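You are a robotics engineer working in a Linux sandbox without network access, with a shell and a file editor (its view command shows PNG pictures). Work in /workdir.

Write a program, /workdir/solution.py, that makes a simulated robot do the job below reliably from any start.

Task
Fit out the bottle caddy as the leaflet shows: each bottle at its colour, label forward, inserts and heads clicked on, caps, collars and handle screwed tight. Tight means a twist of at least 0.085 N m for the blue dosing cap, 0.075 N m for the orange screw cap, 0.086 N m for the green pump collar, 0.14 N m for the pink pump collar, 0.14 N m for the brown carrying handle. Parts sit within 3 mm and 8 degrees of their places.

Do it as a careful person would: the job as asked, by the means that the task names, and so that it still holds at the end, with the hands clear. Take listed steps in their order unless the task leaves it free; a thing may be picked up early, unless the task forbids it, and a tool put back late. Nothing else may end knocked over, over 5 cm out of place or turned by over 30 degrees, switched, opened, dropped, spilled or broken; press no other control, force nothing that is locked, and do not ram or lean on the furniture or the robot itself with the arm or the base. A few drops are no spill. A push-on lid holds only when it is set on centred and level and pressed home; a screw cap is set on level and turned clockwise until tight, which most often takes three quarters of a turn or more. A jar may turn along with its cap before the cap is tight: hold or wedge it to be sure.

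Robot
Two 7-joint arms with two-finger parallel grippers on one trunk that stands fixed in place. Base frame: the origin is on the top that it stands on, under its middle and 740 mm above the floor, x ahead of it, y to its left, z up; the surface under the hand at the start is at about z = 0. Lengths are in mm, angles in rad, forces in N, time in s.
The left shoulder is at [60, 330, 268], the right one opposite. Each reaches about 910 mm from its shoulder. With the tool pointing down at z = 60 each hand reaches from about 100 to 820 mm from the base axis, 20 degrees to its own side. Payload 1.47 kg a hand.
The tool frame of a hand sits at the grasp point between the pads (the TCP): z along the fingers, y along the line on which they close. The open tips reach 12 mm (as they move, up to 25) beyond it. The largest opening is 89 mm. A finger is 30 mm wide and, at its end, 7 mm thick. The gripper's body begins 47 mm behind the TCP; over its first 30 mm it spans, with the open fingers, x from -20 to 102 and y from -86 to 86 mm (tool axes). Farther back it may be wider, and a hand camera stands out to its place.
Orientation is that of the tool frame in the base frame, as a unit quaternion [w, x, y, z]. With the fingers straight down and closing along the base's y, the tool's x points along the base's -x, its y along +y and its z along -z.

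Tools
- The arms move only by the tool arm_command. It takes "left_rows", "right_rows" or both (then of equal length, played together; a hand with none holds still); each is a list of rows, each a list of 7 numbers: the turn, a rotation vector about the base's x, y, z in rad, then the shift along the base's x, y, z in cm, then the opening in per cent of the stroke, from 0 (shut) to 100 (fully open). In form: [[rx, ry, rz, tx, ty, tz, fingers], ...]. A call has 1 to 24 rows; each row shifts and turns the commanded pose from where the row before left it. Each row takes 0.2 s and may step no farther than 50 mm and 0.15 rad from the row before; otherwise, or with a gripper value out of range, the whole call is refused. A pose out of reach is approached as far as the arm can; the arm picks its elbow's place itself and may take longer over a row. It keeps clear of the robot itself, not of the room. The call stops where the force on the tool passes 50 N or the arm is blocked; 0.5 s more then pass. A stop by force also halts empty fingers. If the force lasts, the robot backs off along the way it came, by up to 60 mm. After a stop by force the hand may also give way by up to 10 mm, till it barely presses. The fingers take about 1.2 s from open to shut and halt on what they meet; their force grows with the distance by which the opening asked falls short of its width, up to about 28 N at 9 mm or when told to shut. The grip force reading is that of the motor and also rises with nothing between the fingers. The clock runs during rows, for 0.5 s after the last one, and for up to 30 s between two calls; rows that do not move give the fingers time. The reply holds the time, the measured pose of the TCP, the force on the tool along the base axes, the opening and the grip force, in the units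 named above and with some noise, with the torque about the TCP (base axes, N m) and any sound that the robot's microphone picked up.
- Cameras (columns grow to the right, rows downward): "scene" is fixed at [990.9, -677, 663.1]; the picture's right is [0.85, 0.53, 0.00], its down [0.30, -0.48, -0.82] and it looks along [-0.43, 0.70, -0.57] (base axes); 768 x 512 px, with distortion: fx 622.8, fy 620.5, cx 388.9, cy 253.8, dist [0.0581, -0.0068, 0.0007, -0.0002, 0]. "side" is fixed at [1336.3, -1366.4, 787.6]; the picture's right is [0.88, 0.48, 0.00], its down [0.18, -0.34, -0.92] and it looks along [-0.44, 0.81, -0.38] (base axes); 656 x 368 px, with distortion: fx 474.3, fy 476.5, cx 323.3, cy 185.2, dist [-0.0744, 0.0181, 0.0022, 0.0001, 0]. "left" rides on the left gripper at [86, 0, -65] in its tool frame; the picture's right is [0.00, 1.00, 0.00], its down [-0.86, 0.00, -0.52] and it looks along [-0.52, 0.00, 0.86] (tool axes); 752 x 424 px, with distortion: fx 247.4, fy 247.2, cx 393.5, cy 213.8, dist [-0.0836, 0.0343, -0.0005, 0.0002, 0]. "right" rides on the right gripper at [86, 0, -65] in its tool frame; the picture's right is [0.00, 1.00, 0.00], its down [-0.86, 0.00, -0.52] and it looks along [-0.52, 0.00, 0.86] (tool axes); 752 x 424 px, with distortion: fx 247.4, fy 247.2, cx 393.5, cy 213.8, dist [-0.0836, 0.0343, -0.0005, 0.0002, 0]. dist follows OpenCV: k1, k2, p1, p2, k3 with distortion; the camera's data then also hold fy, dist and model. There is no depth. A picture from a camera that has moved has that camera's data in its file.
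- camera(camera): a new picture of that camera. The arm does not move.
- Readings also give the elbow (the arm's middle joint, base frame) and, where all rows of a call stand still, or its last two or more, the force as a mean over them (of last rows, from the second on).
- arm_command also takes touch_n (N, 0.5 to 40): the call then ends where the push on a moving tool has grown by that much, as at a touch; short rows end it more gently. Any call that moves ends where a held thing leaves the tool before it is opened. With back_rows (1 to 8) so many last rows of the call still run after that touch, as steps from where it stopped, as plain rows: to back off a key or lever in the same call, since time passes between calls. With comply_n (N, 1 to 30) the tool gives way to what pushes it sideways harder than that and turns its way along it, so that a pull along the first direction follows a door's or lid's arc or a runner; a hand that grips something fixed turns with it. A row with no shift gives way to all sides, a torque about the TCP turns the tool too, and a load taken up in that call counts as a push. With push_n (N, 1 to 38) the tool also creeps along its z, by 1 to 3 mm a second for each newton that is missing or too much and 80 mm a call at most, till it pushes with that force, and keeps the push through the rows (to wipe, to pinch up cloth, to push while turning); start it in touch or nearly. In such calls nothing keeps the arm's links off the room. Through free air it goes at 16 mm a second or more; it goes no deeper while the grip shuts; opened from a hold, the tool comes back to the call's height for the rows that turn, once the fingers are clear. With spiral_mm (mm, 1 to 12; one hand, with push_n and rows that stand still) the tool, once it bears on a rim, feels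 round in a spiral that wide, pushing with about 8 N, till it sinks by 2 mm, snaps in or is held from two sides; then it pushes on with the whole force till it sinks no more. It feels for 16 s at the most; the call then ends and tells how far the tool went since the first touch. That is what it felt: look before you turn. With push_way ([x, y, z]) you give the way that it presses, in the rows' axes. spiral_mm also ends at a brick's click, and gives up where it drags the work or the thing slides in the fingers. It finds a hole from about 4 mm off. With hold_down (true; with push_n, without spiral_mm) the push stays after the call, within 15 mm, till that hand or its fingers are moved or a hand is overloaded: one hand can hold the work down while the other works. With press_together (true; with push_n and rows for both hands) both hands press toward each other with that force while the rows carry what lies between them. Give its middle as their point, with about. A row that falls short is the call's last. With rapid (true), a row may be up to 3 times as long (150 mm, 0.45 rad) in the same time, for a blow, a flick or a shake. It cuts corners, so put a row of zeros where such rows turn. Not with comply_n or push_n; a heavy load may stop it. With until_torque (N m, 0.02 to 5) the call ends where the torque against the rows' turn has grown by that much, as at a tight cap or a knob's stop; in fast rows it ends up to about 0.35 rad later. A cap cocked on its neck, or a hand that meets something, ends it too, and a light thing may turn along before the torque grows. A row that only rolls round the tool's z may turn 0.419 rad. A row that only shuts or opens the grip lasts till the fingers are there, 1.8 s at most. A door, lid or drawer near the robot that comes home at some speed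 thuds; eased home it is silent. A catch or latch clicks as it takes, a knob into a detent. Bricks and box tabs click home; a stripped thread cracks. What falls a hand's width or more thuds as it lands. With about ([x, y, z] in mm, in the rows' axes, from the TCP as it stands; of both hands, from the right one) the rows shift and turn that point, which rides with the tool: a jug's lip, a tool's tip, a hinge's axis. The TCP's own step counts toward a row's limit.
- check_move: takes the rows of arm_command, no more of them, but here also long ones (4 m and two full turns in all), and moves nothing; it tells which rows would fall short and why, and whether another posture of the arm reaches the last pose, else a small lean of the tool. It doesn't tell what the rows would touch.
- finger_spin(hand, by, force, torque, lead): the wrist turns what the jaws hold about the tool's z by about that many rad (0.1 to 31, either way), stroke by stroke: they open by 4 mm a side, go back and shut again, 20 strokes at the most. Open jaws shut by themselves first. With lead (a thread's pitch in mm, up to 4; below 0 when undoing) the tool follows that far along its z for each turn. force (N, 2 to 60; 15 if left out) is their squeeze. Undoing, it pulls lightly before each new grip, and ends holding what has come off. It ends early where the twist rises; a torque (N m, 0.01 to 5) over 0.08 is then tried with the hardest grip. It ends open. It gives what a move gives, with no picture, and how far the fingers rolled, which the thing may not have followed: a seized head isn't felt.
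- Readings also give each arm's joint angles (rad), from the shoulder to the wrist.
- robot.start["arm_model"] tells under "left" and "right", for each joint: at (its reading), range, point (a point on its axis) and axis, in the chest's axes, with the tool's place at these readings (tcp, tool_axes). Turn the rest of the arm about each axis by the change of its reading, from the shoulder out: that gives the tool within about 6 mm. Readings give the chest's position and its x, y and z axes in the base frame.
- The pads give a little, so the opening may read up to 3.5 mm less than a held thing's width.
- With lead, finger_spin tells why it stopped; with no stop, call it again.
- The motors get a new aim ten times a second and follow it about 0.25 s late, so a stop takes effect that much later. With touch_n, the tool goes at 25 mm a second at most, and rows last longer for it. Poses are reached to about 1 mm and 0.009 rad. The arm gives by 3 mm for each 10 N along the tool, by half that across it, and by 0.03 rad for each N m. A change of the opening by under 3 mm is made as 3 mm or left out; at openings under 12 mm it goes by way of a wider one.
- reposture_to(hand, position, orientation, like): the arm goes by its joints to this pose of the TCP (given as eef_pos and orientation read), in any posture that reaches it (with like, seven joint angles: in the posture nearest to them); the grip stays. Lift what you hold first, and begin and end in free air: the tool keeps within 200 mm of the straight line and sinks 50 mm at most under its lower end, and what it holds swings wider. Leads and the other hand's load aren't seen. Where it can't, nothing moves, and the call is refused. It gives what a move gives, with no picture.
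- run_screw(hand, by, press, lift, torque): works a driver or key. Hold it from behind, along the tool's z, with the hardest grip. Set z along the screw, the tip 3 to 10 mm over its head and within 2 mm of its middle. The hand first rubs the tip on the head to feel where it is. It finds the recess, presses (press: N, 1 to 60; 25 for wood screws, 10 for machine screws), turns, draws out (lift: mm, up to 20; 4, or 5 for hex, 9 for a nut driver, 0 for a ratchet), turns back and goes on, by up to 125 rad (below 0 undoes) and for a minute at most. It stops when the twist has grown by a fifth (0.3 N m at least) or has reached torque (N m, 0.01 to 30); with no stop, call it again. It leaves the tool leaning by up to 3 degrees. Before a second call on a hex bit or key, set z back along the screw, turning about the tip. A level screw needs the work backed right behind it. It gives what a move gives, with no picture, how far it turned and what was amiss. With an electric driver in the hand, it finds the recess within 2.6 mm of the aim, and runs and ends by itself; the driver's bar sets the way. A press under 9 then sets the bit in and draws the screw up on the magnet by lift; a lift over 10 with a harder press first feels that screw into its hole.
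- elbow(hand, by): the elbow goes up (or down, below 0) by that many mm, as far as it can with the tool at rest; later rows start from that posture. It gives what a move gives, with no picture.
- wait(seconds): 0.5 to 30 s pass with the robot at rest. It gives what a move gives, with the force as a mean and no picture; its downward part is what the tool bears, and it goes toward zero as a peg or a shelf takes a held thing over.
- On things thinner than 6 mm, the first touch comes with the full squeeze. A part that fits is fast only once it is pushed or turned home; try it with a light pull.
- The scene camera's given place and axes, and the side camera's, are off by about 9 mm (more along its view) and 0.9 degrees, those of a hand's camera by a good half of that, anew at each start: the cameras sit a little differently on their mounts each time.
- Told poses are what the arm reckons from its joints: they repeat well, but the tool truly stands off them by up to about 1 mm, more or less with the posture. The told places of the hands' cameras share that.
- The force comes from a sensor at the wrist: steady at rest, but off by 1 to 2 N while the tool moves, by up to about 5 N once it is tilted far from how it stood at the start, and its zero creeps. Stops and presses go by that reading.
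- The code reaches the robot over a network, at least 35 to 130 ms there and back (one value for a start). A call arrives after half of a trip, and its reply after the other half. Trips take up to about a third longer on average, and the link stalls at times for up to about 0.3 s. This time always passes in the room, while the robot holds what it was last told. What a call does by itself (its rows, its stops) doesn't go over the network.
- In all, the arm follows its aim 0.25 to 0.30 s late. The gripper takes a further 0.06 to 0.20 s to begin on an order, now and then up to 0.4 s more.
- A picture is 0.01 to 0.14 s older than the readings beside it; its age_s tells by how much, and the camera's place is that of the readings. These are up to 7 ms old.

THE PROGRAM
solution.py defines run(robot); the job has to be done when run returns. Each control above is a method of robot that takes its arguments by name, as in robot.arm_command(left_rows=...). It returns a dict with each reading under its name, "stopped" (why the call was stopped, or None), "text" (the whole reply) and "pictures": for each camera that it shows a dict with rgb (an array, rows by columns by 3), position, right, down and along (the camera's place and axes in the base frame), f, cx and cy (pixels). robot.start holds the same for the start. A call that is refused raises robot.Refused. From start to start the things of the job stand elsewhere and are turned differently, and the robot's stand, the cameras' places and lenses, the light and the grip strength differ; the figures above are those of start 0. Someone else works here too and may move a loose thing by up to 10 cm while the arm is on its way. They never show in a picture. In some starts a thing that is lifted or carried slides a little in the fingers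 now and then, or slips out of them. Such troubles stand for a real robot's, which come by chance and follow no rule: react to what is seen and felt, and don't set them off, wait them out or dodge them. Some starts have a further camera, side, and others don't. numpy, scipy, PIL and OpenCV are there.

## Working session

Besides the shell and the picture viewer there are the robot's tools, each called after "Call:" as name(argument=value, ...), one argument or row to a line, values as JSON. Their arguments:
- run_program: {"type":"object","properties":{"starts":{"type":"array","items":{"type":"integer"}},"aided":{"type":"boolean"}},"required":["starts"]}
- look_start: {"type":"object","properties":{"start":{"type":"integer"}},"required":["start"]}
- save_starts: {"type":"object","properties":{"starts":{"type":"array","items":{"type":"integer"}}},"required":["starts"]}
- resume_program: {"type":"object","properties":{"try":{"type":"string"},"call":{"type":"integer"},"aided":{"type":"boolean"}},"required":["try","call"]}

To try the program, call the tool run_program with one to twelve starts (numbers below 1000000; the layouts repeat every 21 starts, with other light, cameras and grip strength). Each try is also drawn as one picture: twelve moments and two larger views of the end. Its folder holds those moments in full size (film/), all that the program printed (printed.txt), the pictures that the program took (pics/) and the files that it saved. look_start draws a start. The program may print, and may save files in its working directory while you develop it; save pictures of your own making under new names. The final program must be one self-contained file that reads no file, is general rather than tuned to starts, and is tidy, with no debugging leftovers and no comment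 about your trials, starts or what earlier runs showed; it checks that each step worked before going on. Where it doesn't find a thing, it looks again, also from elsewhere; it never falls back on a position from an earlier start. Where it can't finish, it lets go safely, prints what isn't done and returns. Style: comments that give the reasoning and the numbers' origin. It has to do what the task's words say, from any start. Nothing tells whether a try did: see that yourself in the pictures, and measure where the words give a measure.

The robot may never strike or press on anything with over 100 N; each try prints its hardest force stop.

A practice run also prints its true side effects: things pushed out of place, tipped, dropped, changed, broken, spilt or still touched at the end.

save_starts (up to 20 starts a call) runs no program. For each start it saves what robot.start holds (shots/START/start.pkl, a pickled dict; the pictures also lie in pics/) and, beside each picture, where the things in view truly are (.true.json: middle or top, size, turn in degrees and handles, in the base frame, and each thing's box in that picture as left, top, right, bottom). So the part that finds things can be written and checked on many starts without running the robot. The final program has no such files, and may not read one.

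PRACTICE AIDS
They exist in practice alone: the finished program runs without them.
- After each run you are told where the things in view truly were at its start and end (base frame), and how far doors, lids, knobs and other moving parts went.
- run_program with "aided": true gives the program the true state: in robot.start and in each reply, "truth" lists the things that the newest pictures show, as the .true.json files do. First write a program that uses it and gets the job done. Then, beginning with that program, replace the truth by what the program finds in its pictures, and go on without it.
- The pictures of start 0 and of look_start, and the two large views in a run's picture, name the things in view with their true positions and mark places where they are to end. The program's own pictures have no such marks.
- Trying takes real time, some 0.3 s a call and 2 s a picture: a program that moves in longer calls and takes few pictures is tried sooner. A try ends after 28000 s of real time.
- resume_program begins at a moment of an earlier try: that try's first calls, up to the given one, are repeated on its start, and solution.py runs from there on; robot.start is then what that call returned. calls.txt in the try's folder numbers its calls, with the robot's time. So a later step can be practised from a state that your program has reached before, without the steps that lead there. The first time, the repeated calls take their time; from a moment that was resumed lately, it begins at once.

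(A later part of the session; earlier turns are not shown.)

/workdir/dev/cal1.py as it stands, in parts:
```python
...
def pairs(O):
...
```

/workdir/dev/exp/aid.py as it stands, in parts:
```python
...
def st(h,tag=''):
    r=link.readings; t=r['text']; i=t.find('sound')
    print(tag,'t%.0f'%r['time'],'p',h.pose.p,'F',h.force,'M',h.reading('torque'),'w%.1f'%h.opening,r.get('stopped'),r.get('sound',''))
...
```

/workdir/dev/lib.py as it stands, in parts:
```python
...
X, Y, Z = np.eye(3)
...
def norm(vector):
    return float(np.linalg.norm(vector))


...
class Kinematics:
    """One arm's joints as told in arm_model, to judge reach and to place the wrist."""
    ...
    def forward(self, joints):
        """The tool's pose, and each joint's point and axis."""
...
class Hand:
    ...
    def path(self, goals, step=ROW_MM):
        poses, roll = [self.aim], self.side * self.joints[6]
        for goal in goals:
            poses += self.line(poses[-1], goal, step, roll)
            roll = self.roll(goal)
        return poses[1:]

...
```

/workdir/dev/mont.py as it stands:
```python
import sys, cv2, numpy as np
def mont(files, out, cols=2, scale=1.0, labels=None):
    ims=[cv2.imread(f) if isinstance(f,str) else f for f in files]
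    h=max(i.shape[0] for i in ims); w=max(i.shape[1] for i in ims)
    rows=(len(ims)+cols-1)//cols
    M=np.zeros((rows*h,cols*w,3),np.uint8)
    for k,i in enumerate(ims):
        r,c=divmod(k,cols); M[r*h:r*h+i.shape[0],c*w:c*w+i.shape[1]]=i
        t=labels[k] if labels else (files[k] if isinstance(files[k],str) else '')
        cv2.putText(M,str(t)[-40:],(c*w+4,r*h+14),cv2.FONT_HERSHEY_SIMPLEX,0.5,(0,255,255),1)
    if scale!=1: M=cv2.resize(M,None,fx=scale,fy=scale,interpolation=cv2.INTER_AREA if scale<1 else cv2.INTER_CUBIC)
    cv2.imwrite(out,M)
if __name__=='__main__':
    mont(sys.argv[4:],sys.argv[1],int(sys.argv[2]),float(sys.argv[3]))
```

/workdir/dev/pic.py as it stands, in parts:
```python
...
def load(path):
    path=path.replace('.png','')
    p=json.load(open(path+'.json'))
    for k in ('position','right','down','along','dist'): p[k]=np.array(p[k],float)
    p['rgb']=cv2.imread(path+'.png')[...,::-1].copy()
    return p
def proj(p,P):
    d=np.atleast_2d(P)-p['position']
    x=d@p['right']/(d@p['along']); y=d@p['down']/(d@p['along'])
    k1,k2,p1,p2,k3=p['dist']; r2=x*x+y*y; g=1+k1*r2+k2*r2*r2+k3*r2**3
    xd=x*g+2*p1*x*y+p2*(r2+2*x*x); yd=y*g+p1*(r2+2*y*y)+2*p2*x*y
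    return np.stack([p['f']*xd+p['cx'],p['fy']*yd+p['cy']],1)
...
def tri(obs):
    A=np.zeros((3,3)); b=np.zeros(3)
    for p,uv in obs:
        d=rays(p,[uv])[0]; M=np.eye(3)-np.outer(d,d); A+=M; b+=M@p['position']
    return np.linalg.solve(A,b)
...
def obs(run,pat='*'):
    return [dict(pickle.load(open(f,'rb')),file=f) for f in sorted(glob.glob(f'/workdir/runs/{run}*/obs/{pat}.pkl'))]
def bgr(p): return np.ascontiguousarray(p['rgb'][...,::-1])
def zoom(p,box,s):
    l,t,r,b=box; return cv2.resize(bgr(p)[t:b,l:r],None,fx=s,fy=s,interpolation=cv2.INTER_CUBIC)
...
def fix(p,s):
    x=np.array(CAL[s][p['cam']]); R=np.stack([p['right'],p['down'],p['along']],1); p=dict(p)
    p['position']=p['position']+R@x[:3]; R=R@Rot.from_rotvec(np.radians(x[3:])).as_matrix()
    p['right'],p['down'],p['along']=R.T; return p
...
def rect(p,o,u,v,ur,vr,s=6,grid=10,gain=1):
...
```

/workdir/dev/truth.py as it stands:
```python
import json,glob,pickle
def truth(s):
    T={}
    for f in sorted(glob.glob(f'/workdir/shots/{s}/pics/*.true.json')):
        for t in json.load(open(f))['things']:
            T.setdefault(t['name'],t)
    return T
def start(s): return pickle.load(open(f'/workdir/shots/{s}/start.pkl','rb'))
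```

Call:
resume_program(
  try="016_start11",
  call=290,
  aided=true,
)

```text
start 11: the program ran to its end; ended at 712 s after 76 calls; force stops 0; side effects: caddy handle is still touched; picture: runs/018_start11/film.png
truly, at the start (base frame, mm): wooden bottle caddy middle [425.0, -70.0, 33.0], turned 90.0 degrees; blue bottle middle [385.0, -378.0, 58.0], turned -159.0 degrees; green bottle middle [509.0, -243.0, 58.0], turned 160.0 degrees; orange bottle middle [474.0, -391.0, 58.0], turned 78.0 degrees; pink bottle middle [424.0, -264.0, 58.0], turned -86.0 degrees; thin spray pump middle [400.0, 145.0, 71.0], turned 90.0 degrees; thick foam pump middle [449.0, 314.0, 20.0], turned -17.0 degrees; pale blue pour spout middle [629.0, -404.0, 19.0], turned 179.0 degrees; blue dosing cap middle [561.0, -395.0, 24.0], turned 71.0 degrees; pale orange dropper plug middle [505.0, -15.0, 17.0], turned 84.0 degrees; orange screw cap middle [542.0, -149.0, 22.0], turned 7.0 degrees; green pump collar middle [589.0, 76.0, 17.0], turned -34.0 degrees; green spray head middle [613.0, 241.0, 17.0], turned 150.0 degrees; pink pump collar middle [468.0, 174.0, 17.0], turned 9.0 degrees; pink foam head middle [523.0, 272.0, 17.0], turned 62.0 degrees; brown carrying handle middle [575.0, 25.0, 84.0], turned 90.0 degrees
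truly, at the end (base frame, mm): wooden bottle caddy middle [420.0, -69.0, 33.0], turned 88.0 degrees; blue bottle middle [414.0, -189.0, 66.0], turned 84.0 degrees; green bottle middle [418.0, -119.0, 66.0], turned 87.0 degrees; orange bottle middle [421.0, -19.0, 66.0], turned 83.0 degrees; pink bottle middle [424.0, 51.0, 66.0], turned 87.0 degrees; thin spray pump middle [417.0, -120.0, 84.0], turned 63.0 degrees; thick foam pump middle [449.0, 314.0, 21.0], turned -17.0 degrees; blue dosing cap middle [414.0, -189.0, 119.0], turned -77.0 degrees; orange screw cap middle [421.0, -19.0, 117.0], turned 120.0 degrees; green pump collar middle [417.0, -119.0, 113.0], turned -26.0 degrees; green spray head middle [418.0, -120.0, 140.0], turned 85.0 degrees; pink pump collar middle [468.0, 174.0, 17.0], turned 9.0 degrees; pink foam head middle [523.0, 272.0, 17.0], turned 62.0 degrees; brown carrying handle middle [419.0, -69.0, 126.0], turned 79.0 degrees; black parts board middle [490.0, -70.0, 10.0], turned 90.0 degrees; bottle caddy leaflet middle [199.0, 22.0, 133.0], turned 81.0 degrees
 left upper arm leant on something, up to 60 N', 'hardest press of base, trunk or arm so far: 123 N', 'stops so far: 12', 'stopped in row 1 (left hand): the arm was blocked (upper arm on something outside); the commanded pose is now the measured one']
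['the left upper arm leant on something, up to 60 N', 'hardest press of base, trunk or arm so far: 123 N', 'stops so far: 13', 'stopped in row 1 (left hand): the arm was blocked (upper arm on something outside); the commanded pose is now the measured one']
['the left upper arm leant on something, up to 60 N', 'hardest press of base, trunk or arm so far: 123 N', 'stops so far: 14', 'stopped in row 1 (left hand): the arm was blocked (upper arm on something outside); the commanded pose is now the measured one']
['the left upper arm leant on something, up to 60 N', 'hardest press of base, trunk or arm so far: 123 N', 'stops so far: 15', 'stopped in row 1 (left hand): the arm was blocked (upper arm on something outside); the commanded pose is now the measured one']
['the left upper arm leant on something, up to 54 N', 'hardest press of base, trunk or arm so far: 123 N', 'stops so far: 16', 'stopped in row 1 (left hand): the arm was blocked (upper arm on something outside); the commanded pose is now the measured one']
['the left upper arm leant on something, up to 52 N', 'hardest press of base, trunk or arm so far: 123 N', 'stops so far: 17', 'stopped in row 1 (left hand): the arm was blocked (upper arm on something outside); the commanded pose is now the measured one']
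['the left upper arm leant on something, up to 56 N', 'hardest press of base, trunk or arm so far: 123 N', 'stops so far: 18', 'stopped in row 1 (left hand): the arm was blocked (upper arm on something outside); the commanded pose is now the measured one']
['the left upper arm leant on something, up to 55 N', 'hardest press of base, trunk or arm so far: 123 N', 'stops so far: 19', 'stopped in row 1 (left hand): the arm was blocked (upper arm on something outside); the commanded pose is now the measured one']
[0.02, 0.0, 0.03, 0.02, 0.02, 0.02, -0.02, -0.01, -0.03, -0.03, 0.0, 0.01, 0.0, 0.01, 0.01, 0.01, 0.0, 0.01, 0.0, -0.02, 0.0, 0.03, 0.0, 0.03]
  TRUE handle [419.0, -69.0, 126.0] 11.0 1
  TRUE caddy [420.0, -69.0, 33.0] 88.0 1
[-0.03, -0.03, -0.03, -0.03, -0.02, -0.03, -0.03, -0.03, -0.03, -0.02, -0.03, -0.02, -0.03, -0.02, -0.03, -0.02, 0.01, 0.01, -0.02, 0.01]
  TRUE handle [419.0, -69.0, 126.0] 79.0 1
  TRUE caddy [420.0, -69.0, 33.0] 88.0 1
```

```bash
cd /workdir; cut -c1-420 runs/018_start11/printed.txt | head -16;  python -c "
import sys; sys.path.insert(0,'dev')
from pic import *
for p in obs('015')[::2]+obs('016')[::2]+obs('018'): print(p['file'][-14:],p['st']['time'],p['st']['left_joint angles'],p['st']['left_elbow'])
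from truth import *
for n in ('left','right'):
  m=start(11)['arm_model'][n]; print(m['at']); print(m['point']); print(m['axis'])
"
```

```text
[ 0.19 -0.11  0.7 ] [ 0.19 -0.01  0.7 ]
[-0.22  0.35  0.3 ] [-0.22  0.35  0.5 ]
[-0.24 -0.54  0.7 ] [-0.34 -0.54  0.6 ]
[-0.52 -0.69  0.2 ] [-0.52 -0.69  0.4 ]
peck err [-0.27 -0.12  0.56] [0.21 0.31 0.25]
  TRUE handle [422.0, -70.0, 141.0] 92.0 2
  TRUE caddy [424.0, -70.0, 33.0] 89.0 0
0 [422.63 -68.34 201.  ] 0.1 False | 
touch t603 p [423.43 -68.44 200.  ] F [ 1.5 -0.5  1. ] M [-0.05  0.18 -0.01] w33.6 stopped in row 4 (left hand): the force on the tool changed by as much as was asked; the commanded pose now lies on the row's line, as far along as the tool got 
  TRUE handle [421.0, -70.0, 130.0] 92.0 1
  TRUE caddy [424.0, -70.0, 34.0] 89.0 1
spin t672 p [419.2  -69.43 195.77] F [0.1 0.3 0.6] M [-0.06  0.02  0.  ] w49.2 None 
['fingers rolled: 19.897', 'strokes: 7'] [ 0.04  0.39  0.93  1.8  -0.35  1.13 -3.06]
  TRUE handle [419.0, -70.0, 126.0] 35.0 0
  TRUE caddy [419.0, -70.0, 33.0] 88.0 0
['the left upper arm leant on something, up to 19 N']
s/001_left.pkl 411.0 [0.204, -0.311, 0.26, 2.227, 0.084, 1.218, -0.178] [17.0, 325.0, 562.1]
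s/003_left.pkl 417.9 [0.501, 0.48, 0.461, 1.696, -0.243, 1.025, 0.449] [204.1, 224.0, 506.1]
s/005_left.pkl 426.8 [0.18, 0.417, 0.335, 1.539, -0.141, 1.204, -0.061] [217.9, 284.1, 515.9]
s/007_left.pkl 432.6 [0.527, 0.478, 0.428, 1.714, -0.229, 0.997, 0.438] [202.1, 221.9, 505.8]
s/009_left.pkl 506.0 [0.131, 0.307, 0.037, 1.67, -0.014, 1.164, 1.22] [197.0, 310.1, 530.9]
s/011_left.pkl 510.8 [0.534, 0.445, 0.429, 1.676, -0.208, 1.065, 1.026] [193.9, 225.1, 512.0]
s/001_left.pkl 528.5 [0.546, 0.454, 0.414, 1.662, -0.202, 1.066, 1.037] [196.0, 223.0, 510.0]
s/003_left.pkl 546.5 [0.328, 0.456, 0.304, 1.335, -0.133, 1.368, 0.632] [220.0, 258.9, 509.0]
s/005_left.pkl 550.2 [0.483, 0.274, 0.387, 1.785, -0.113, 1.103, 0.916] [162.1, 253.9, 536.9]
s/001_left.pkl 602.8 [0.489, 0.274, 0.38, 1.799, -0.11, 1.091, 0.908] [162.0, 254.0, 536.8]
[0.67841, -0.30247, -0.26302, 2.15688, -0.08063, 1.2788, -2.69043]
[[60.0, 330.0, 0.0], [60.0, 330.0, 0.0], [-7.9, 384.8, 279.7], [38.3, 365.0, 294.8], [356.3, 218.2, 270.0], [356.3, 218.2, 270.0], [424.7, 185.1, 173.0]]
[[0.0, 0.0, -1.0], [0.6276, 0.7785, 0.0], [0.2319, -0.1869, -0.9546], [0.4129, 0.9075, -0.0774], [-0.8621, 0.4168, 0.2884], [0.4352, 0.9003, -0.0003], [0.0005, 0.0001, 1.0]]
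[1.07704, -0.48956, -0.429, 2.21796, -0.20106, 1.37829, -2.40803]
[[60.0, -330.0, 0.0], [60.0, -330.0, 0.0], [-5.3, -451.3, 258.6], [33.9, -424.6, 281.1], [305.0, -201.6, 290.2], [305.0, -201.6, 290.2], [361.6, -150.8, 193.2]]
[[0.0, 0.0, 1.0], [-0.8806, 0.4739, 0.0], [-0.2228, -0.414, 0.8826], [-0.6268, 0.7542, 0.1956], [0.73, 0.6562, -0.191], [-0.6686, 0.7436, -0.0004], [0.0005, -0.0001, -1.0]]
```

View /workdir/runs/018_start11/film.png

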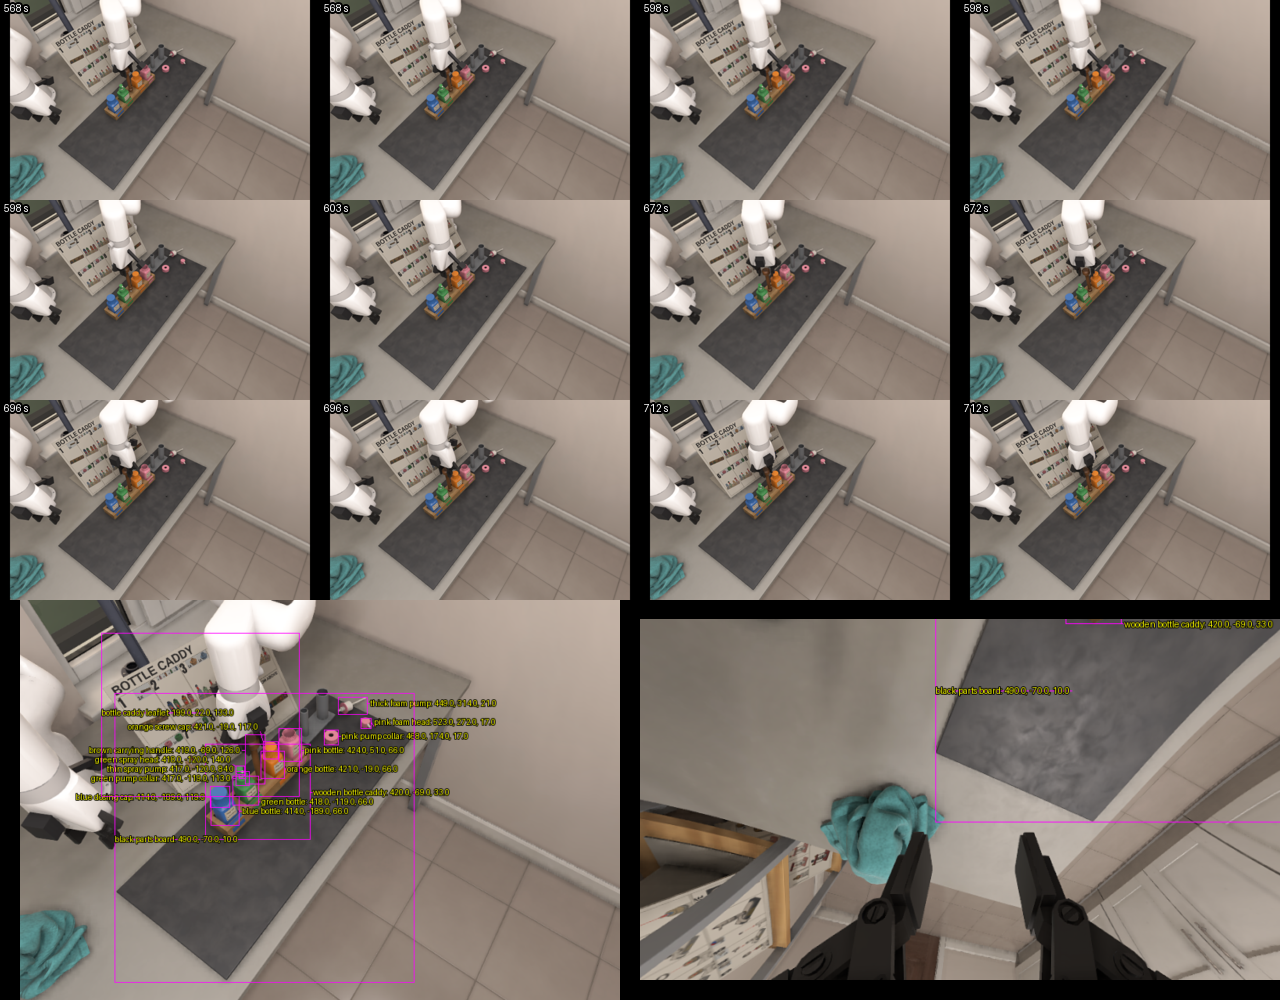

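```bash
cd /workdir
python -c "
import sys,glob,cv2; sys.path.insert(0,'dev')
from mont import mont
fs=[f for s in range(21) for f in glob.glob(f'shots/{s}/pics/000_side.png')]; print(fs)
ims=[cv2.resize(cv2.imread(f)[20:230,130:440],None,fx=2,fy=2,interpolation=cv2.INTER_CUBIC) for f in fs[:6]]
mont(ims,'/tmp/a.png',3,1,fs[:6])
"
```

```text
['shots/0/pics/000_side.png', 'shots/1/pics/000_side.png', 'shots/2/pics/000_side.png', 'shots/3/pics/000_side.png', 'shots/4/pics/000_side.png', 'shots/5/pics/000_side.png', 'shots/6/pics/000_side.png', 'shots/7/pics/000_side.png', 'shots/8/pics/000_side.png', 'shots/9/pics/000_side.png', 'shots/10/pics/000_side.png', 'shots/11/pics/000_side.png', 'shots/12/pics/000_side.png', 'shots/13/pics/000_side.png', 'shots/14/pics/000_side.png', 'shots/15/pics/000_side.png', 'shots/16/pics/000_side.png', 'shots/17/pics/000_side.png', 'shots/18/pics/000_side.png', 'shots/19/pics/000_side.png', 'shots/20/pics/000_side.png']
```

View /tmp/a.png

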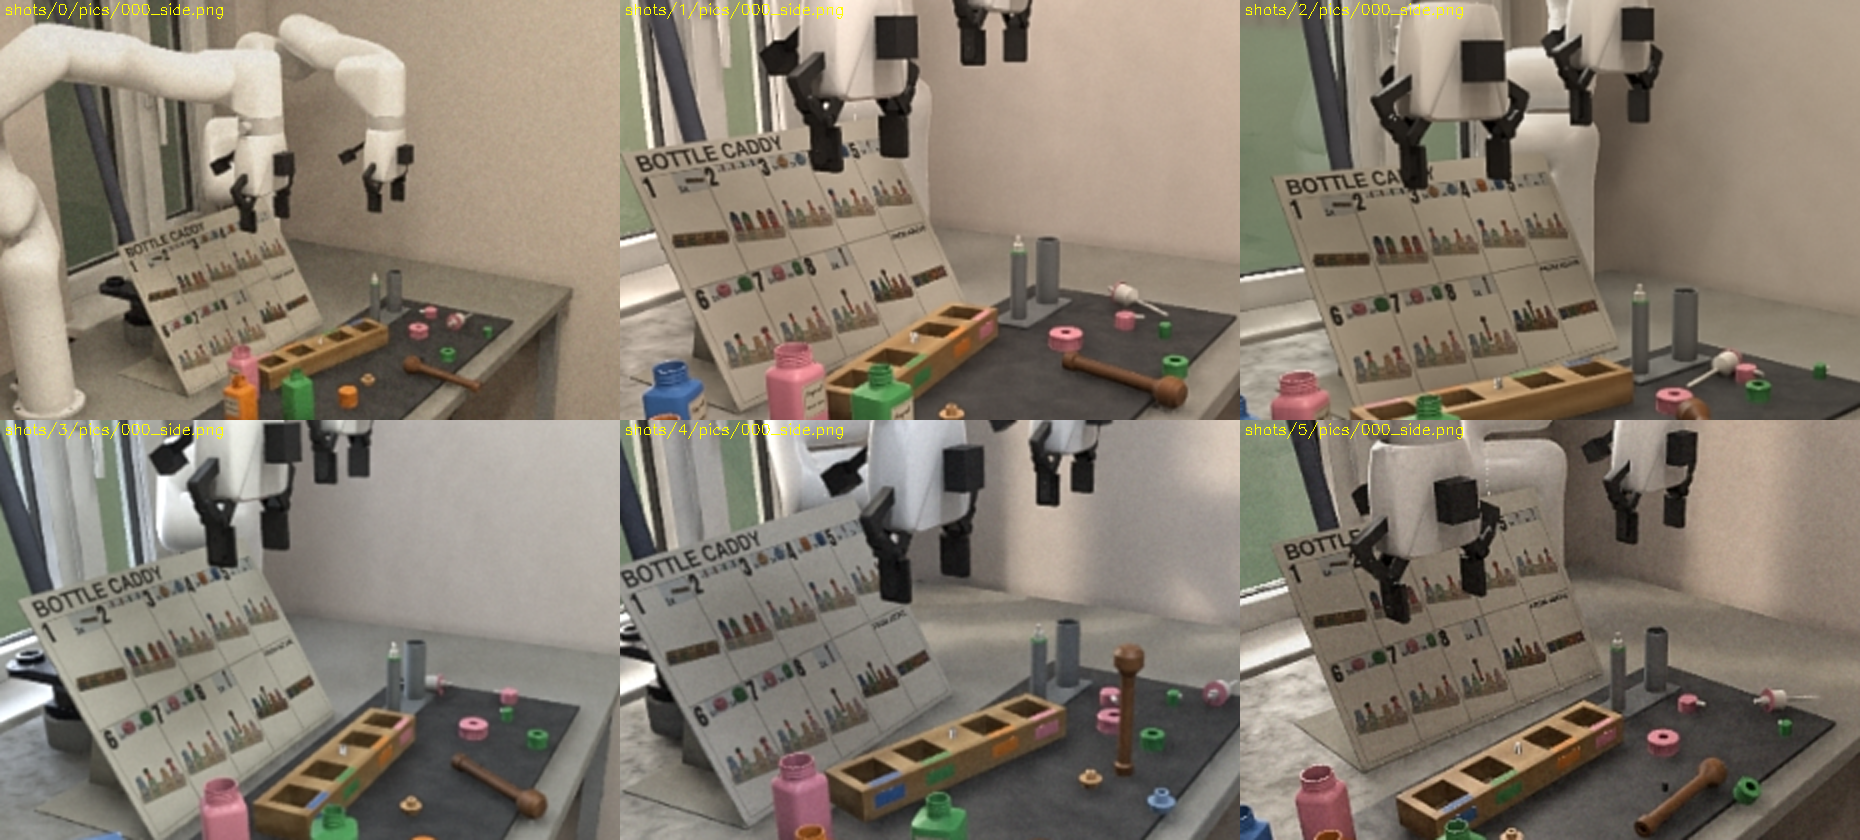

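```bash
cd /workdir; ls runs/016_start11 runs/016_start11/pics | head -12; grep -h -o '{"name": "\(bottle caddy leaflet\|black parts board\)[^}]*}' runs/016_start11/pics/*.json shots/*/pics/*.true.json | sort -u | cut -c1-170 | awk '!s[$0]++' | head -50
```

```text
runs/016_start11:
calls.txt
film
film.png
obs
pics
printed.txt
solution.py

runs/016_start11/pics:
293_scene.json
293_scene.png
```

```bash
cd /workdir; cat > /tmp/l.py <<'E'
import sys; sys.path.insert(0,'/workdir/dev')
from cal1 import *
from mont import mont
# leaflet plane from SIFT points of start 12's survey
O=[fix(p,12) for p in obs('008_start12','*right*')]
M=pairs(O); P=[]
for m in M:
    i,j=int(m[0]),int(m[1]); X=tri([(O[i],m[8:10]),(O[j],m[10:12])])
    if np.linalg.norm(proj(O[i],X)[0]-m[8:10])<0.7 and 40<X[0]<340 and abs(X[1])<300 and 15<X[2]<300: P.append(X)
P=np.array(P); 
for it in range(5):
    c=P.mean(0); n=np.linalg.svd(P-c)[2][2]; d=(P-c)@n; P=P[abs(d)<max(1,2*np.median(abs(d)))*1.5]
n*=np.sign(n[2]); print(len(P),c,n,np.degrees(np.arccos(n[2])))
u=np.cross([0,0,1.],n); u/=np.linalg.norm(u); v=np.cross(u,n); o=c-v*c[2]/v[2]; print(o,u,v)
S=load('/workdir/shots/12/pics/000_scene')
ims=[rect(p,o,u,v,(-330,330),(-380,20),s=1.4,grid=50) for p in (O[2],O[7],S)]
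mont(ims,'/tmp/a.png',2,1,['']*3); pickle.dump((o,u,v),open('/tmp/leaf.pkl','wb'))
E
python /tmp/l.py
```

```text
260 [249.406 -74.962  59.888] [ 0.86  -0.029  0.509] 59.39949313120255
[284.804 -76.155   0.   ] [ 0.034  0.999 -0.   ] [ 0.509 -0.017 -0.861]
```

View /tmp/a.png

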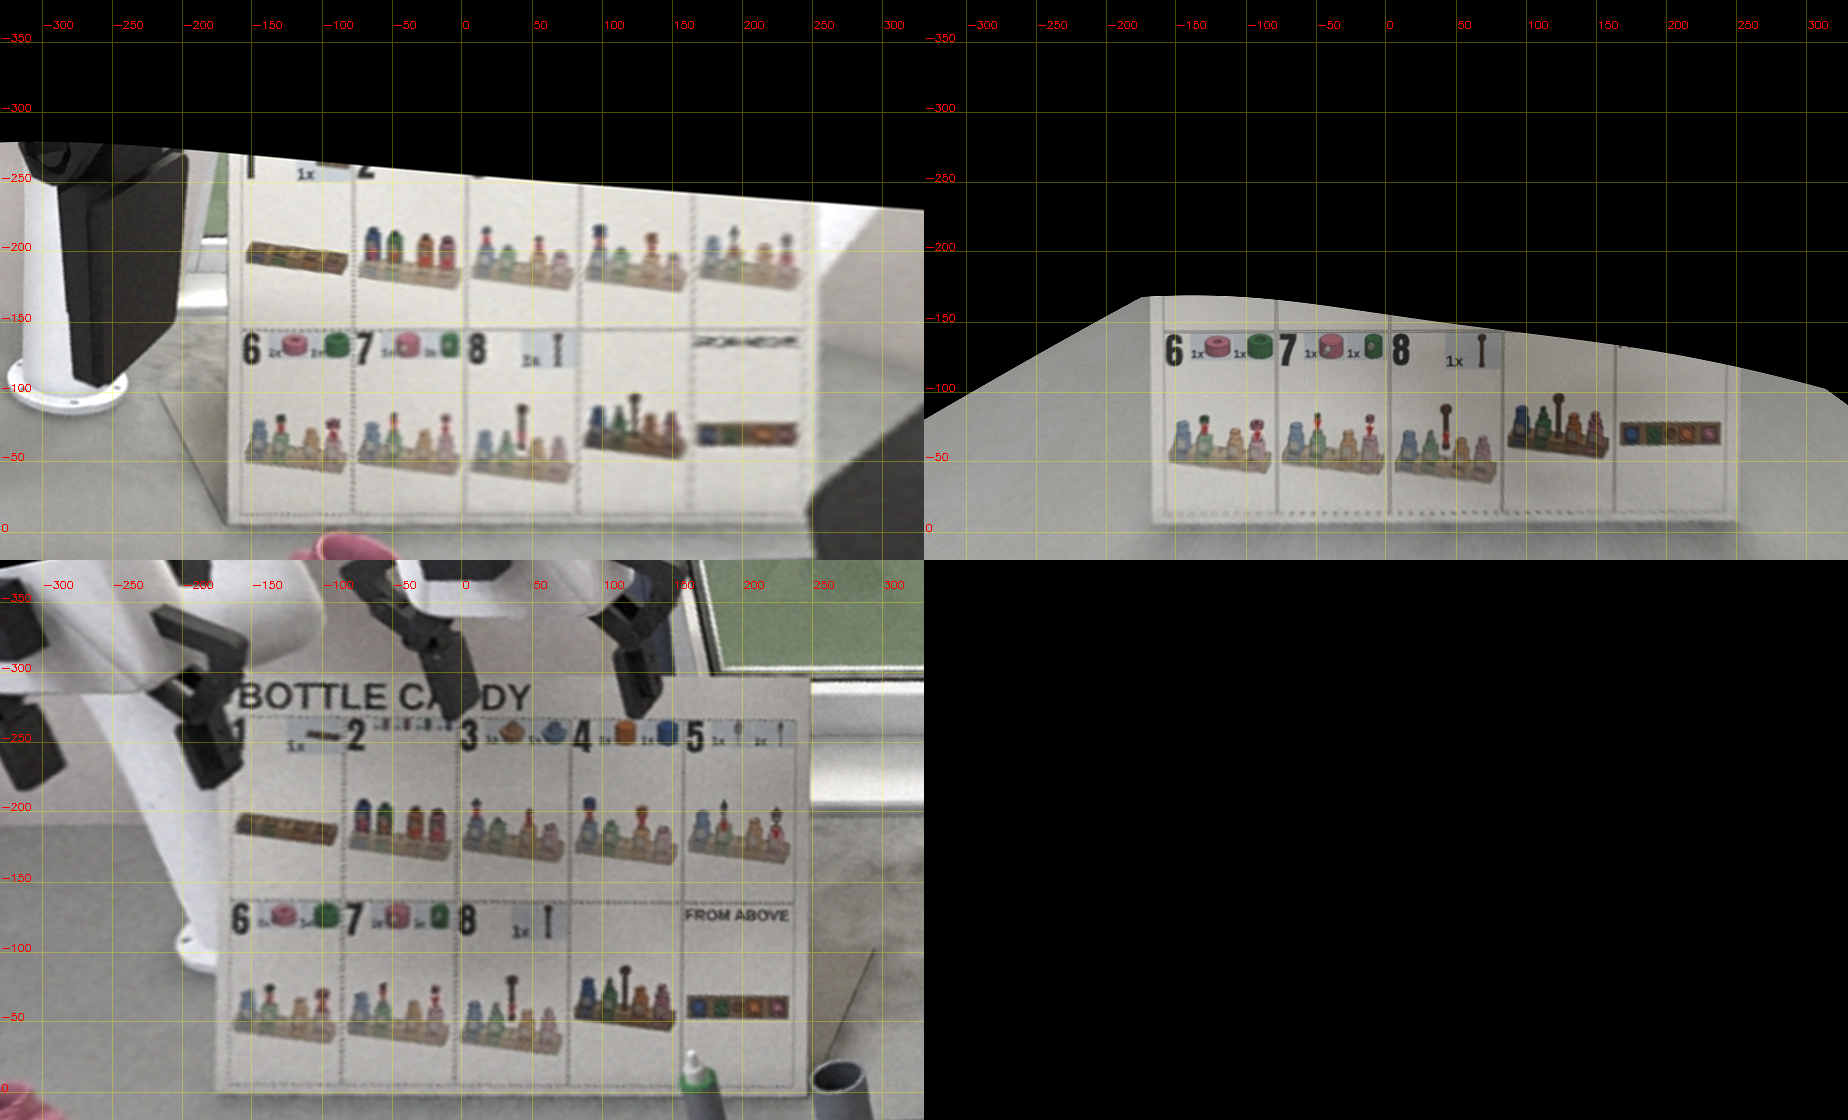

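```bash
cd /workdir; cat > /tmp/l2.py <<'E'
import sys; sys.path.insert(0,'/workdir/dev')
from cal1 import *
from truth import *
o,u,v=pickle.load(open('/tmp/leaf.pkl','rb'))
S=load('/workdir/shots/12/pics/000_scene')
def rect0(p,o,u,v,ur,vr,s):
    U,V=np.meshgrid(np.arange(ur[0]*s,ur[1]*s)/s,np.arange(vr[0]*s,vr[1]*s)/s)
    uv=proj(p,np.array(o)+U.reshape(-1,1)*u+V.reshape(-1,1)*v).astype(np.float32)
    return cv2.cvtColor(cv2.remap(bgr(p),uv[:,0].reshape(U.shape),uv[:,1].reshape(U.shape),cv2.INTER_CUBIC),cv2.COLOR_BGR2GRAY)
tp=rect0(S,o,u,v,(-174,247),(-296,2),1)
sift=cv2.SIFT_create(contrastThreshold=0.02); kt,dt=sift.detectAndCompute(tp,None)
for s in range(21):
    p=load(f'/workdir/shots/{s}/pics/000_scene'); im=rect0(p,o,u,v,(-400,500),(-450,150),1)
    k,d=sift.detectAndCompute(im,None); m=[a for a,b in cv2.BFMatcher().knnMatch(dt,d,k=2) if a.distance<0.8*b.distance]
    A=np.array([kt[a.queryIdx].pt for a in m]); B=np.array([k[a.trainIdx].pt for a in m])
    H,ok=cv2.findHomography(A,B,cv2.RANSAC,3); ok=ok.ravel()>0; A=A[ok]; B=B[ok]
    uv=proj(p,o+(B[:,:1]-400)*u+(B[:,1:]-450)*v)
    def pts(x,A):
        uu=np.array([np.sin(x[2]),np.cos(x[2]),0]); f=np.array([np.cos(x[2]),-np.sin(x[2]),0]); up=-0.5*f+[0,0,0.866]
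        return np.array([x[0],x[1],6])+(A[:,:1]-210)*uu+(297-A[:,1:])*up
    x=least_squares(lambda x:(proj(p,pts(x,A))-uv).ravel(),[280,0,0.]).x
    c=pts(x,np.array([[0,0],[420,0.]])); st=start(s)
    print(s,ok.sum(),'foot',x[:2].round(),'yaw %.0f'%np.degrees(x[2]),'corners',c[:,:2].round().ravel(),'dR %.0f dL %.0f'%(np.hypot(*(c[0,:2]-[60,-330])),np.hypot(*(c[1,:2]-[60,330]))),'J1,J3 L',st['left_joint angles'][0:3:2],'R',st['right_joint angles'][0:3:2],np.round(st['chest position']))
E
python /tmp/l2.py
```

```text
0 285 foot [241.  15.] yaw 2 corners [  84. -189.  102.  231.] dR 143 dL 107 J1,J3 L [0.97, -0.7] R [0.761, -0.087] [  0.   0. 268.]
1 284 foot [273. -48.] yaw 3 corners [ 115. -251.  134.  169.] dR 96 dL 177 J1,J3 L [0.7, -0.065] R [1.389, -0.848] [ -0.   0. 268.]
2 131 foot [308.  33.] yaw -4 corners [ 173. -186.  146.  233.] dR 183 dL 130 J1,J3 L [1.063, -0.389] R [1.454, -0.883] [ -0.   0. 268.]
3 319 foot [288.  -7.] yaw -0 corners [ 140. -218.  139.  202.] dR 138 dL 150 J1,J3 L [1.038, -0.401] R [0.838, -0.18] [  0.   0. 268.]
4 212 foot [249.  22.] yaw -3 corners [ 110. -195.   91.  225.] dR 144 dL 110 J1,J3 L [0.522, -0.363] R [0.464, 0.094] [  0.  -0. 268.]
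5 203 foot [261.  27.] yaw 4 corners [  99. -173.  127.  246.] dR 162 dL 107 J1,J3 L [0.677, -0.258] R [1.442, -0.888] [  0.   0. 268.]
6 166 foot [281. -17.] yaw 3 corners [ 120. -219.  144.  201.] dR 127 dL 154 J1,J3 L [0.859, -0.204] R [1.08, -0.424] [ -0.  -0. 268.]
7 145 foot [292.  -2.] yaw 4 corners [ 131. -203.  157.  216.] dR 146 dL 149 J1,J3 L [1.077, -0.419] R [1.389, -0.806] [ -0.  -0. 268.]
8 262 foot [259.  -3.] yaw -4 corners [ 124. -222.   98.  198.] dR 126 dL 138 J1,J3 L [0.632, -0.311] R [1.045, -0.375] [  0.   0. 268.]
9 222 foot [289.   5.] yaw -4 corners [ 155. -214.  127.  205.] dR 150 dL 142 J1,J3 L [0.679, -0.253] R [0.998, -0.349] [ -0.  -0. 268.]
10 179 foot [267.  -3.] yaw 4 corners [ 103. -201.  135.  218.] dR 136 dL 135 J1,J3 L [1.075, -0.414] R [1.382, -0.794] [ -0.  -0. 268.]
11 200 foot [269.   9.] yaw 4 corners [ 108. -191.  133.  228.] dR 147 dL 126 J1,J3 L [0.679, -0.264] R [1.077, -0.429] [ -0.   0. 268.]
12 1561 foot [297. -34.] yaw 3 corners [ 139. -237.  158.  182.] dR 122 dL 177 J1,J3 L [1.052, -0.367] R [1.1, -0.424] [  0.   0. 268.]
13 242 foot [287. -21.] yaw 1 corners [ 135. -228.  143.  192.] dR 127 dL 161 J1,J3 L [1.134, -0.677] R [0.768, -0.096] [ -0.   0. 268.]
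14 214 foot [246.  71.] yaw -7 corners [ 126. -156.   72.  260.] dR 186 dL 71 J1,J3 L [1.0, -0.33] R [1.852, -1.464] [  0.  -0. 268.]
15 242 foot [244. -24.] yaw 1 corners [  93. -233.   97.  187.] dR 103 dL 147 J1,J3 L [0.667, -0.276] R [1.449, -0.885] [  0.  -0. 268.]
16 189 foot [275. -97.] yaw 0 corners [ 126. -307.  127.  113.] dR 70 dL 227 J1,J3 L [0.674, -0.262] R [1.047, -0.363] [  0.   0. 268.]
17 201 foot [302.  27.] yaw 7 corners [ 130. -164.  179.  253.] dR 180 dL 142 J1,J3 L [1.058, -0.414] R [0.805, -0.14] [ -0.  -0. 268.]
18 189 foot [282. -37.] yaw 4 corners [ 120. -237.  148.  182.] dR 111 dL 172 J1,J3 L [-0.92, 0.726] R [0.796, -0.122] [ -0.   0. 268.]
19 204 foot [241. -12.] yaw -4 corners [ 109. -232.   77.  186.] dR 109 dL 145 J1,J3 L [1.058, -0.372] R [1.047, -0.393] [  0.  -0. 268.]
20 148 foot [288.  10.] yaw 2 corners [ 133. -195.  146.  225.] dR 153 dL 136 J1,J3 L [0.918, -0.319] R [0.834, -0.192] [  0.   0. 268.]
```

```bash
cd /workdir; cat > /tmp/l3.py <<'E'
import sys; sys.path.insert(0,'/workdir/dev')
from cal1 import *
o,u,v=pickle.load(open('/tmp/leaf.pkl','rb'))
def rect0(p,o,u,v,ur,vr,s):
    U,V=np.meshgrid(np.arange(ur[0]*s,ur[1]*s)/s,np.arange(vr[0]*s,vr[1]*s)/s)
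    P=np.array(o)+U.reshape(-1,1)*u+V.reshape(-1,1)*v
    uv=proj(p,P).astype(np.float32); uv[(P-p['position'])@p['along']<20]=-9
    return cv2.cvtColor(cv2.remap(bgr(p),uv[:,0].reshape(U.shape),uv[:,1].reshape(U.shape),cv2.INTER_CUBIC),cv2.COLOR_BGR2GRAY)
O=[fix(p,12) for p in obs('008_start12')]
tp=rect0(O[7],o,u,v,(-168,252),(-304,-7),1)
sift=cv2.SIFT_create(contrastThreshold=0.02); kt,dt=sift.detectAndCompute(tp,None)
def pts(x,A):
    uu=np.array([np.sin(x[2]),np.cos(x[2]),0]); f=np.array([np.cos(x[2]),-np.sin(x[2]),0]); up=-0.5*f+[0,0,0.866]
    return np.array([x[0],x[1],6])+(A[:,:1]-210)*uu+(297-A[:,1:])*up
for s,O in [(s,obs(f'008_start{s}')) for s in (12,14,15,29)]:
    O=[fix(p,s) for p in O]
    for p in (O[7],O[15]):
        im=rect0(p,o,u,v,(-400,500),(-450,150),1)
        k,d=sift.detectAndCompute(im,None); m=[a for a,b in cv2.BFMatcher().knnMatch(dt,d,k=2) if a.distance<0.8*b.distance]
        A=np.array([kt[a.queryIdx].pt for a in m]); B=np.array([k[a.trainIdx].pt for a in m])
        H,ok=cv2.findHomography(A,B,cv2.RANSAC,3); ok=ok.ravel()>0; A=A[ok]; B=B[ok]
        uv=proj(p,o+(B[:,:1]-400)*u+(B[:,1:]-450)*v)
        x=least_squares(lambda x:(proj(p,pts(x,A))-uv).ravel(),[280,0,0.]).x
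        c=pts(x,np.array([[0,0],[420,0.]])); print(s,ok.sum(),x[:2].round(),np.degrees(x[2]).round(1),c[:,:2].round().ravel())
    print('  J1 L',[p['st']['left_joint angles'][0] for p in O[7:]],'\n  J1 R',[p['st']['right_joint angles'][0] for p in O[:9]], [l for l in O[-1]['st']['text'].split('\n') if 'press' in l or 'lean' in l])
E
python /tmp/l3.py; python -c "
import sys; sys.path.insert(0,'dev')
from pic import *; from truth import *; from mont import mont
import lib
ims=[]
for s,cam,box,h in ((0,'side',(60,0,330,230),'right'),(0,'side',(190,20,330,160),'left'),(2,'side',(300,30,470,160),'left'),(4,'side',(170,0,340,130),'left')):
    st=start(s); p=load(f'shots/{s}/pics/000_{cam}'); K=lib.Kinematics(st,h); _,P,A=K.forward(K.at); sd=1 if h=='right' else -1
    sc=3.5 if h=='right' else 5; im=zoom(p,box,sc); ax=A[1]*sd; up=A[2]*sd; fw=np.cross(ax,up); t=np.linspace(0,6.3,40)[:,None]
    for C in (P[1]+ax*60+50*(np.cos(t)*up+np.sin(t)*fw),P[1]+ax*110+50*(np.cos(t)*up+np.sin(t)*fw),P[1]+up*195+46*(np.cos(t)*ax+np.sin(t)*fw),P[1]+[0,0,-112]+50*(np.cos(t)*lib.X+np.sin(t)*lib.Y)):
        cv2.polylines(im,[((proj(p,C)+0.5-box[:2])*sc).astype(np.int32)],False,(0,0,255),1)
    ims.append(im[:660,:850])
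mont(ims,'/tmp/a.png',2,0.8,['']*4)
"
```

```text
12 568 [282. -34.] 2.0 [ 126. -239.  141.  181.]
12 130 [282. -36.] 1.8 [ 127. -241.  141.  178.]
  J1 L [0.504, 0.691, 0.56, 0.33, 0.232, 0.499, 0.527, 0.611, 0.447] 
  J1 R [0.726, 0.597, 0.36, 0.267, 0.531, 0.559, 0.639, 0.483, 0.016] []
14 127 [280.  54.] -6.8 [ 158. -172.  108.  245.]
14 131 [281.  56.] -6.7 [ 158. -170.  109.  247.]
  J1 L [0.454, 0.66, 0.531, 0.298, 0.194, 0.463, 0.497, 0.576, 0.414] 
  J1 R [1.297, 1.316, 1.028, 0.66, 0.99, 0.984, 1.007, 0.857, 0.37] []
15 128 [260. -23.] 1.3 [ 107. -230.  116.  190.]
15 88 [260. -25.] 1.0 [ 108. -232.  115.  188.]
  J1 L [0.225, 0.407, 0.269, 0.065, -0.065, 0.223, 0.276, 0.302, 0.101] 
  J1 R [1.011, 0.944, 0.653, 0.468, 0.775, 0.784, 0.841, 0.691, 0.223] []
29 158 [278.  12.] -2.3 [ 138. -203.  121.  216.]
29 84 [278.  13.] -2.5 [ 138. -203.  120.  216.]
  J1 L [2.337, 2.548, 2.155, 1.56, 1.63, 1.97, 1.824, 1.703, 1.707] 
  J1 R [0.492, 0.354, 0.141, 0.003, 0.326, 0.374, 0.387, 0.206, -0.218] []
```

View /tmp/a.png

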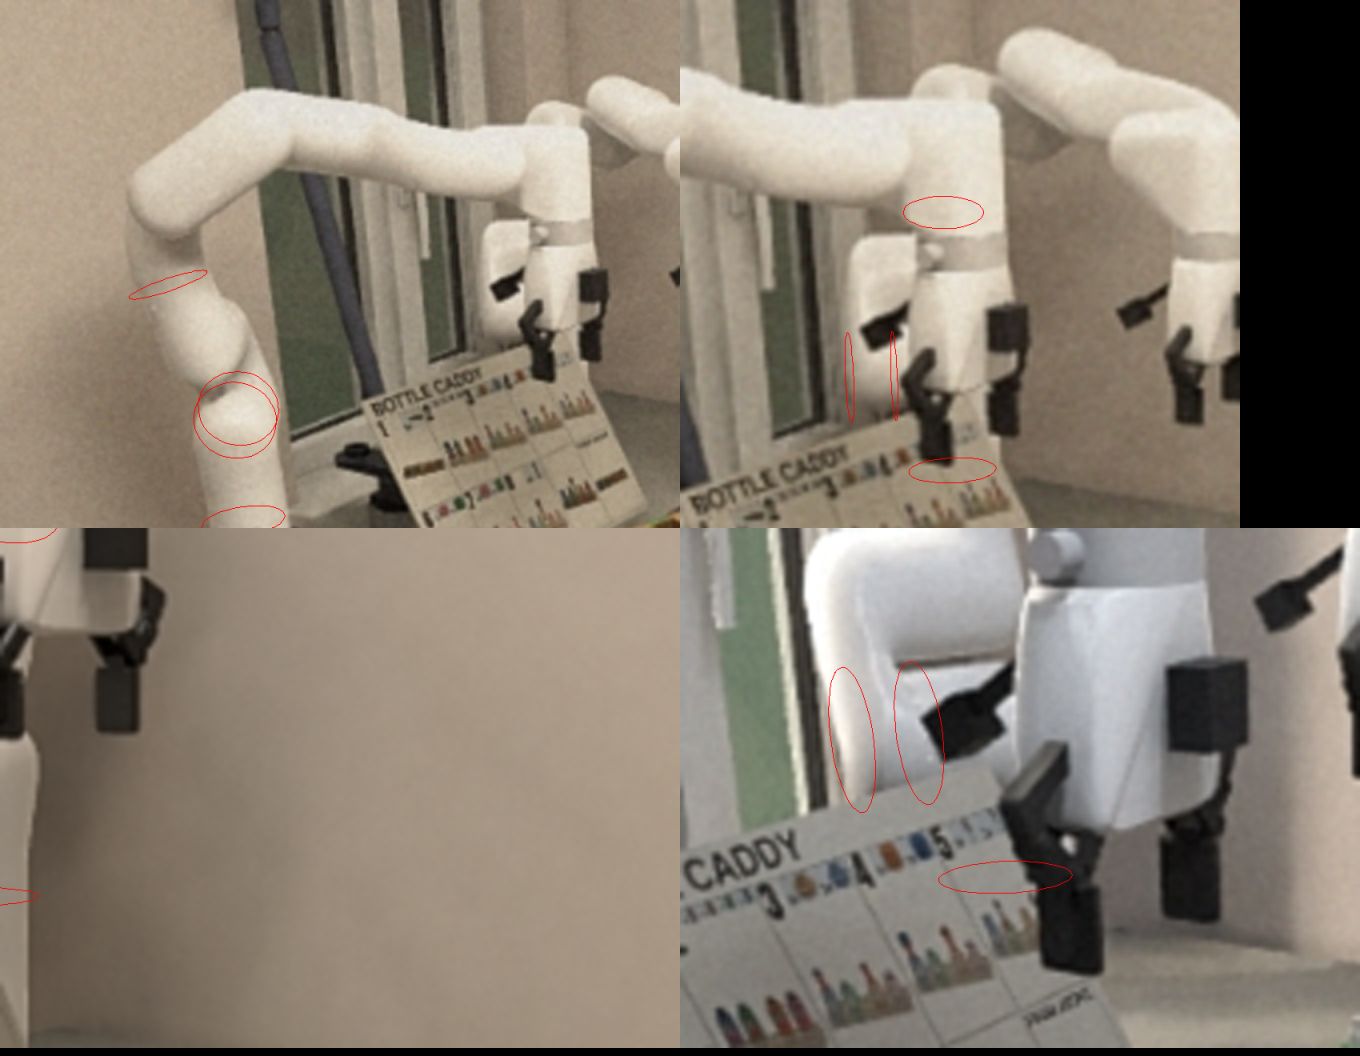

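```bash
cd /workdir
python -c "
import sys; sys.path.insert(0,'dev')
from pic import *; from mont import mont
from truth import *
ims=[]
for s in (12,14,15,29):
    O=[fix(p,s) for p in obs(f'008_start{s}')]
    U,V=np.meshgrid(np.arange(-560,520,1.25),np.arange(280,720,1.25)); P=np.c_[V.ravel(),U.ravel(),np.full(U.size,8)]
    S=[]
    for p in O:
        uv=proj(p,P).astype(np.float32); d=(P-p['position']); bad=(d@p['along']<0.45*np.linalg.norm(d,axis=1))|(np.linalg.norm(d,axis=1)>560)|(uv[:,0]<0)|(uv[:,0]>751)|(uv[:,1]<0)|(uv[:,1]>423)|((uv[:,1]>270)&(abs(uv[:,0]-393)>70)&(abs(uv[:,0]-393)<280))
        im=cv2.remap(bgr(p),uv[:,0].reshape(U.shape),uv[:,1].reshape(U.shape),cv2.INTER_LINEAR).astype(np.float32); im[bad.reshape(U.shape)]=np.nan; S.append(im)
    im=np.nan_to_num(np.nanmedian(S,0)).astype(np.uint8)
    for y in range(-500,520,100): cv2.putText(im,str(y),(int((y+560)/1.25),10),0,0.35,(0,0,255)); im[:16,int((y+560)/1.25)]=(0,0,255)
    for x in range(300,720,100): cv2.putText(im,str(x),(0,int((x-280)/1.25)),0,0.35,(0,0,255)); im[int((x-280)/1.25),:30]=(0,0,255)
    ims.append(im); print(s,truth(s)['thin spray pump'])
mont(ims,'/tmp/a.png',2,1,['']*4)
" 2>/dev/null
```

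```text
12 {'name': 'thin spray pump', 'centre': [390.0, 151.0, 71.0], 'size': [22.0, 22.0, 110.0], 'yaw': 92.0, 'tilt': 0, 'foot_top_z': [16.0, 126.0], 'box': [407, 150, 423, 165]}
14 {'name': 'thin spray pump', 'centre': [400.0, 145.0, 71.0], 'size': [22.0, 22.0, 110.0], 'yaw': 90.0, 'tilt': 0, 'foot_top_z': [16.0, 126.0], 'box': [401, 157, 417, 172]}
15 {'name': 'thin spray pump', 'centre': [400.0, 245.0, 71.0], 'size': [22.0, 22.0, 110.0], 'yaw': 90.0, 'tilt': 0, 'foot_top_z': [16.0, 126.0], 'box': [438, 140, 460, 162]}
29 {'name': 'thin spray pump', 'centre': [400.0, 245.0, 71.0], 'size': [22.0, 22.0, 110.0], 'yaw': 90.0, 'tilt': 0, 'foot_top_z': [16.0, 126.0], 'box': [73, 223, 107, 242]}
```

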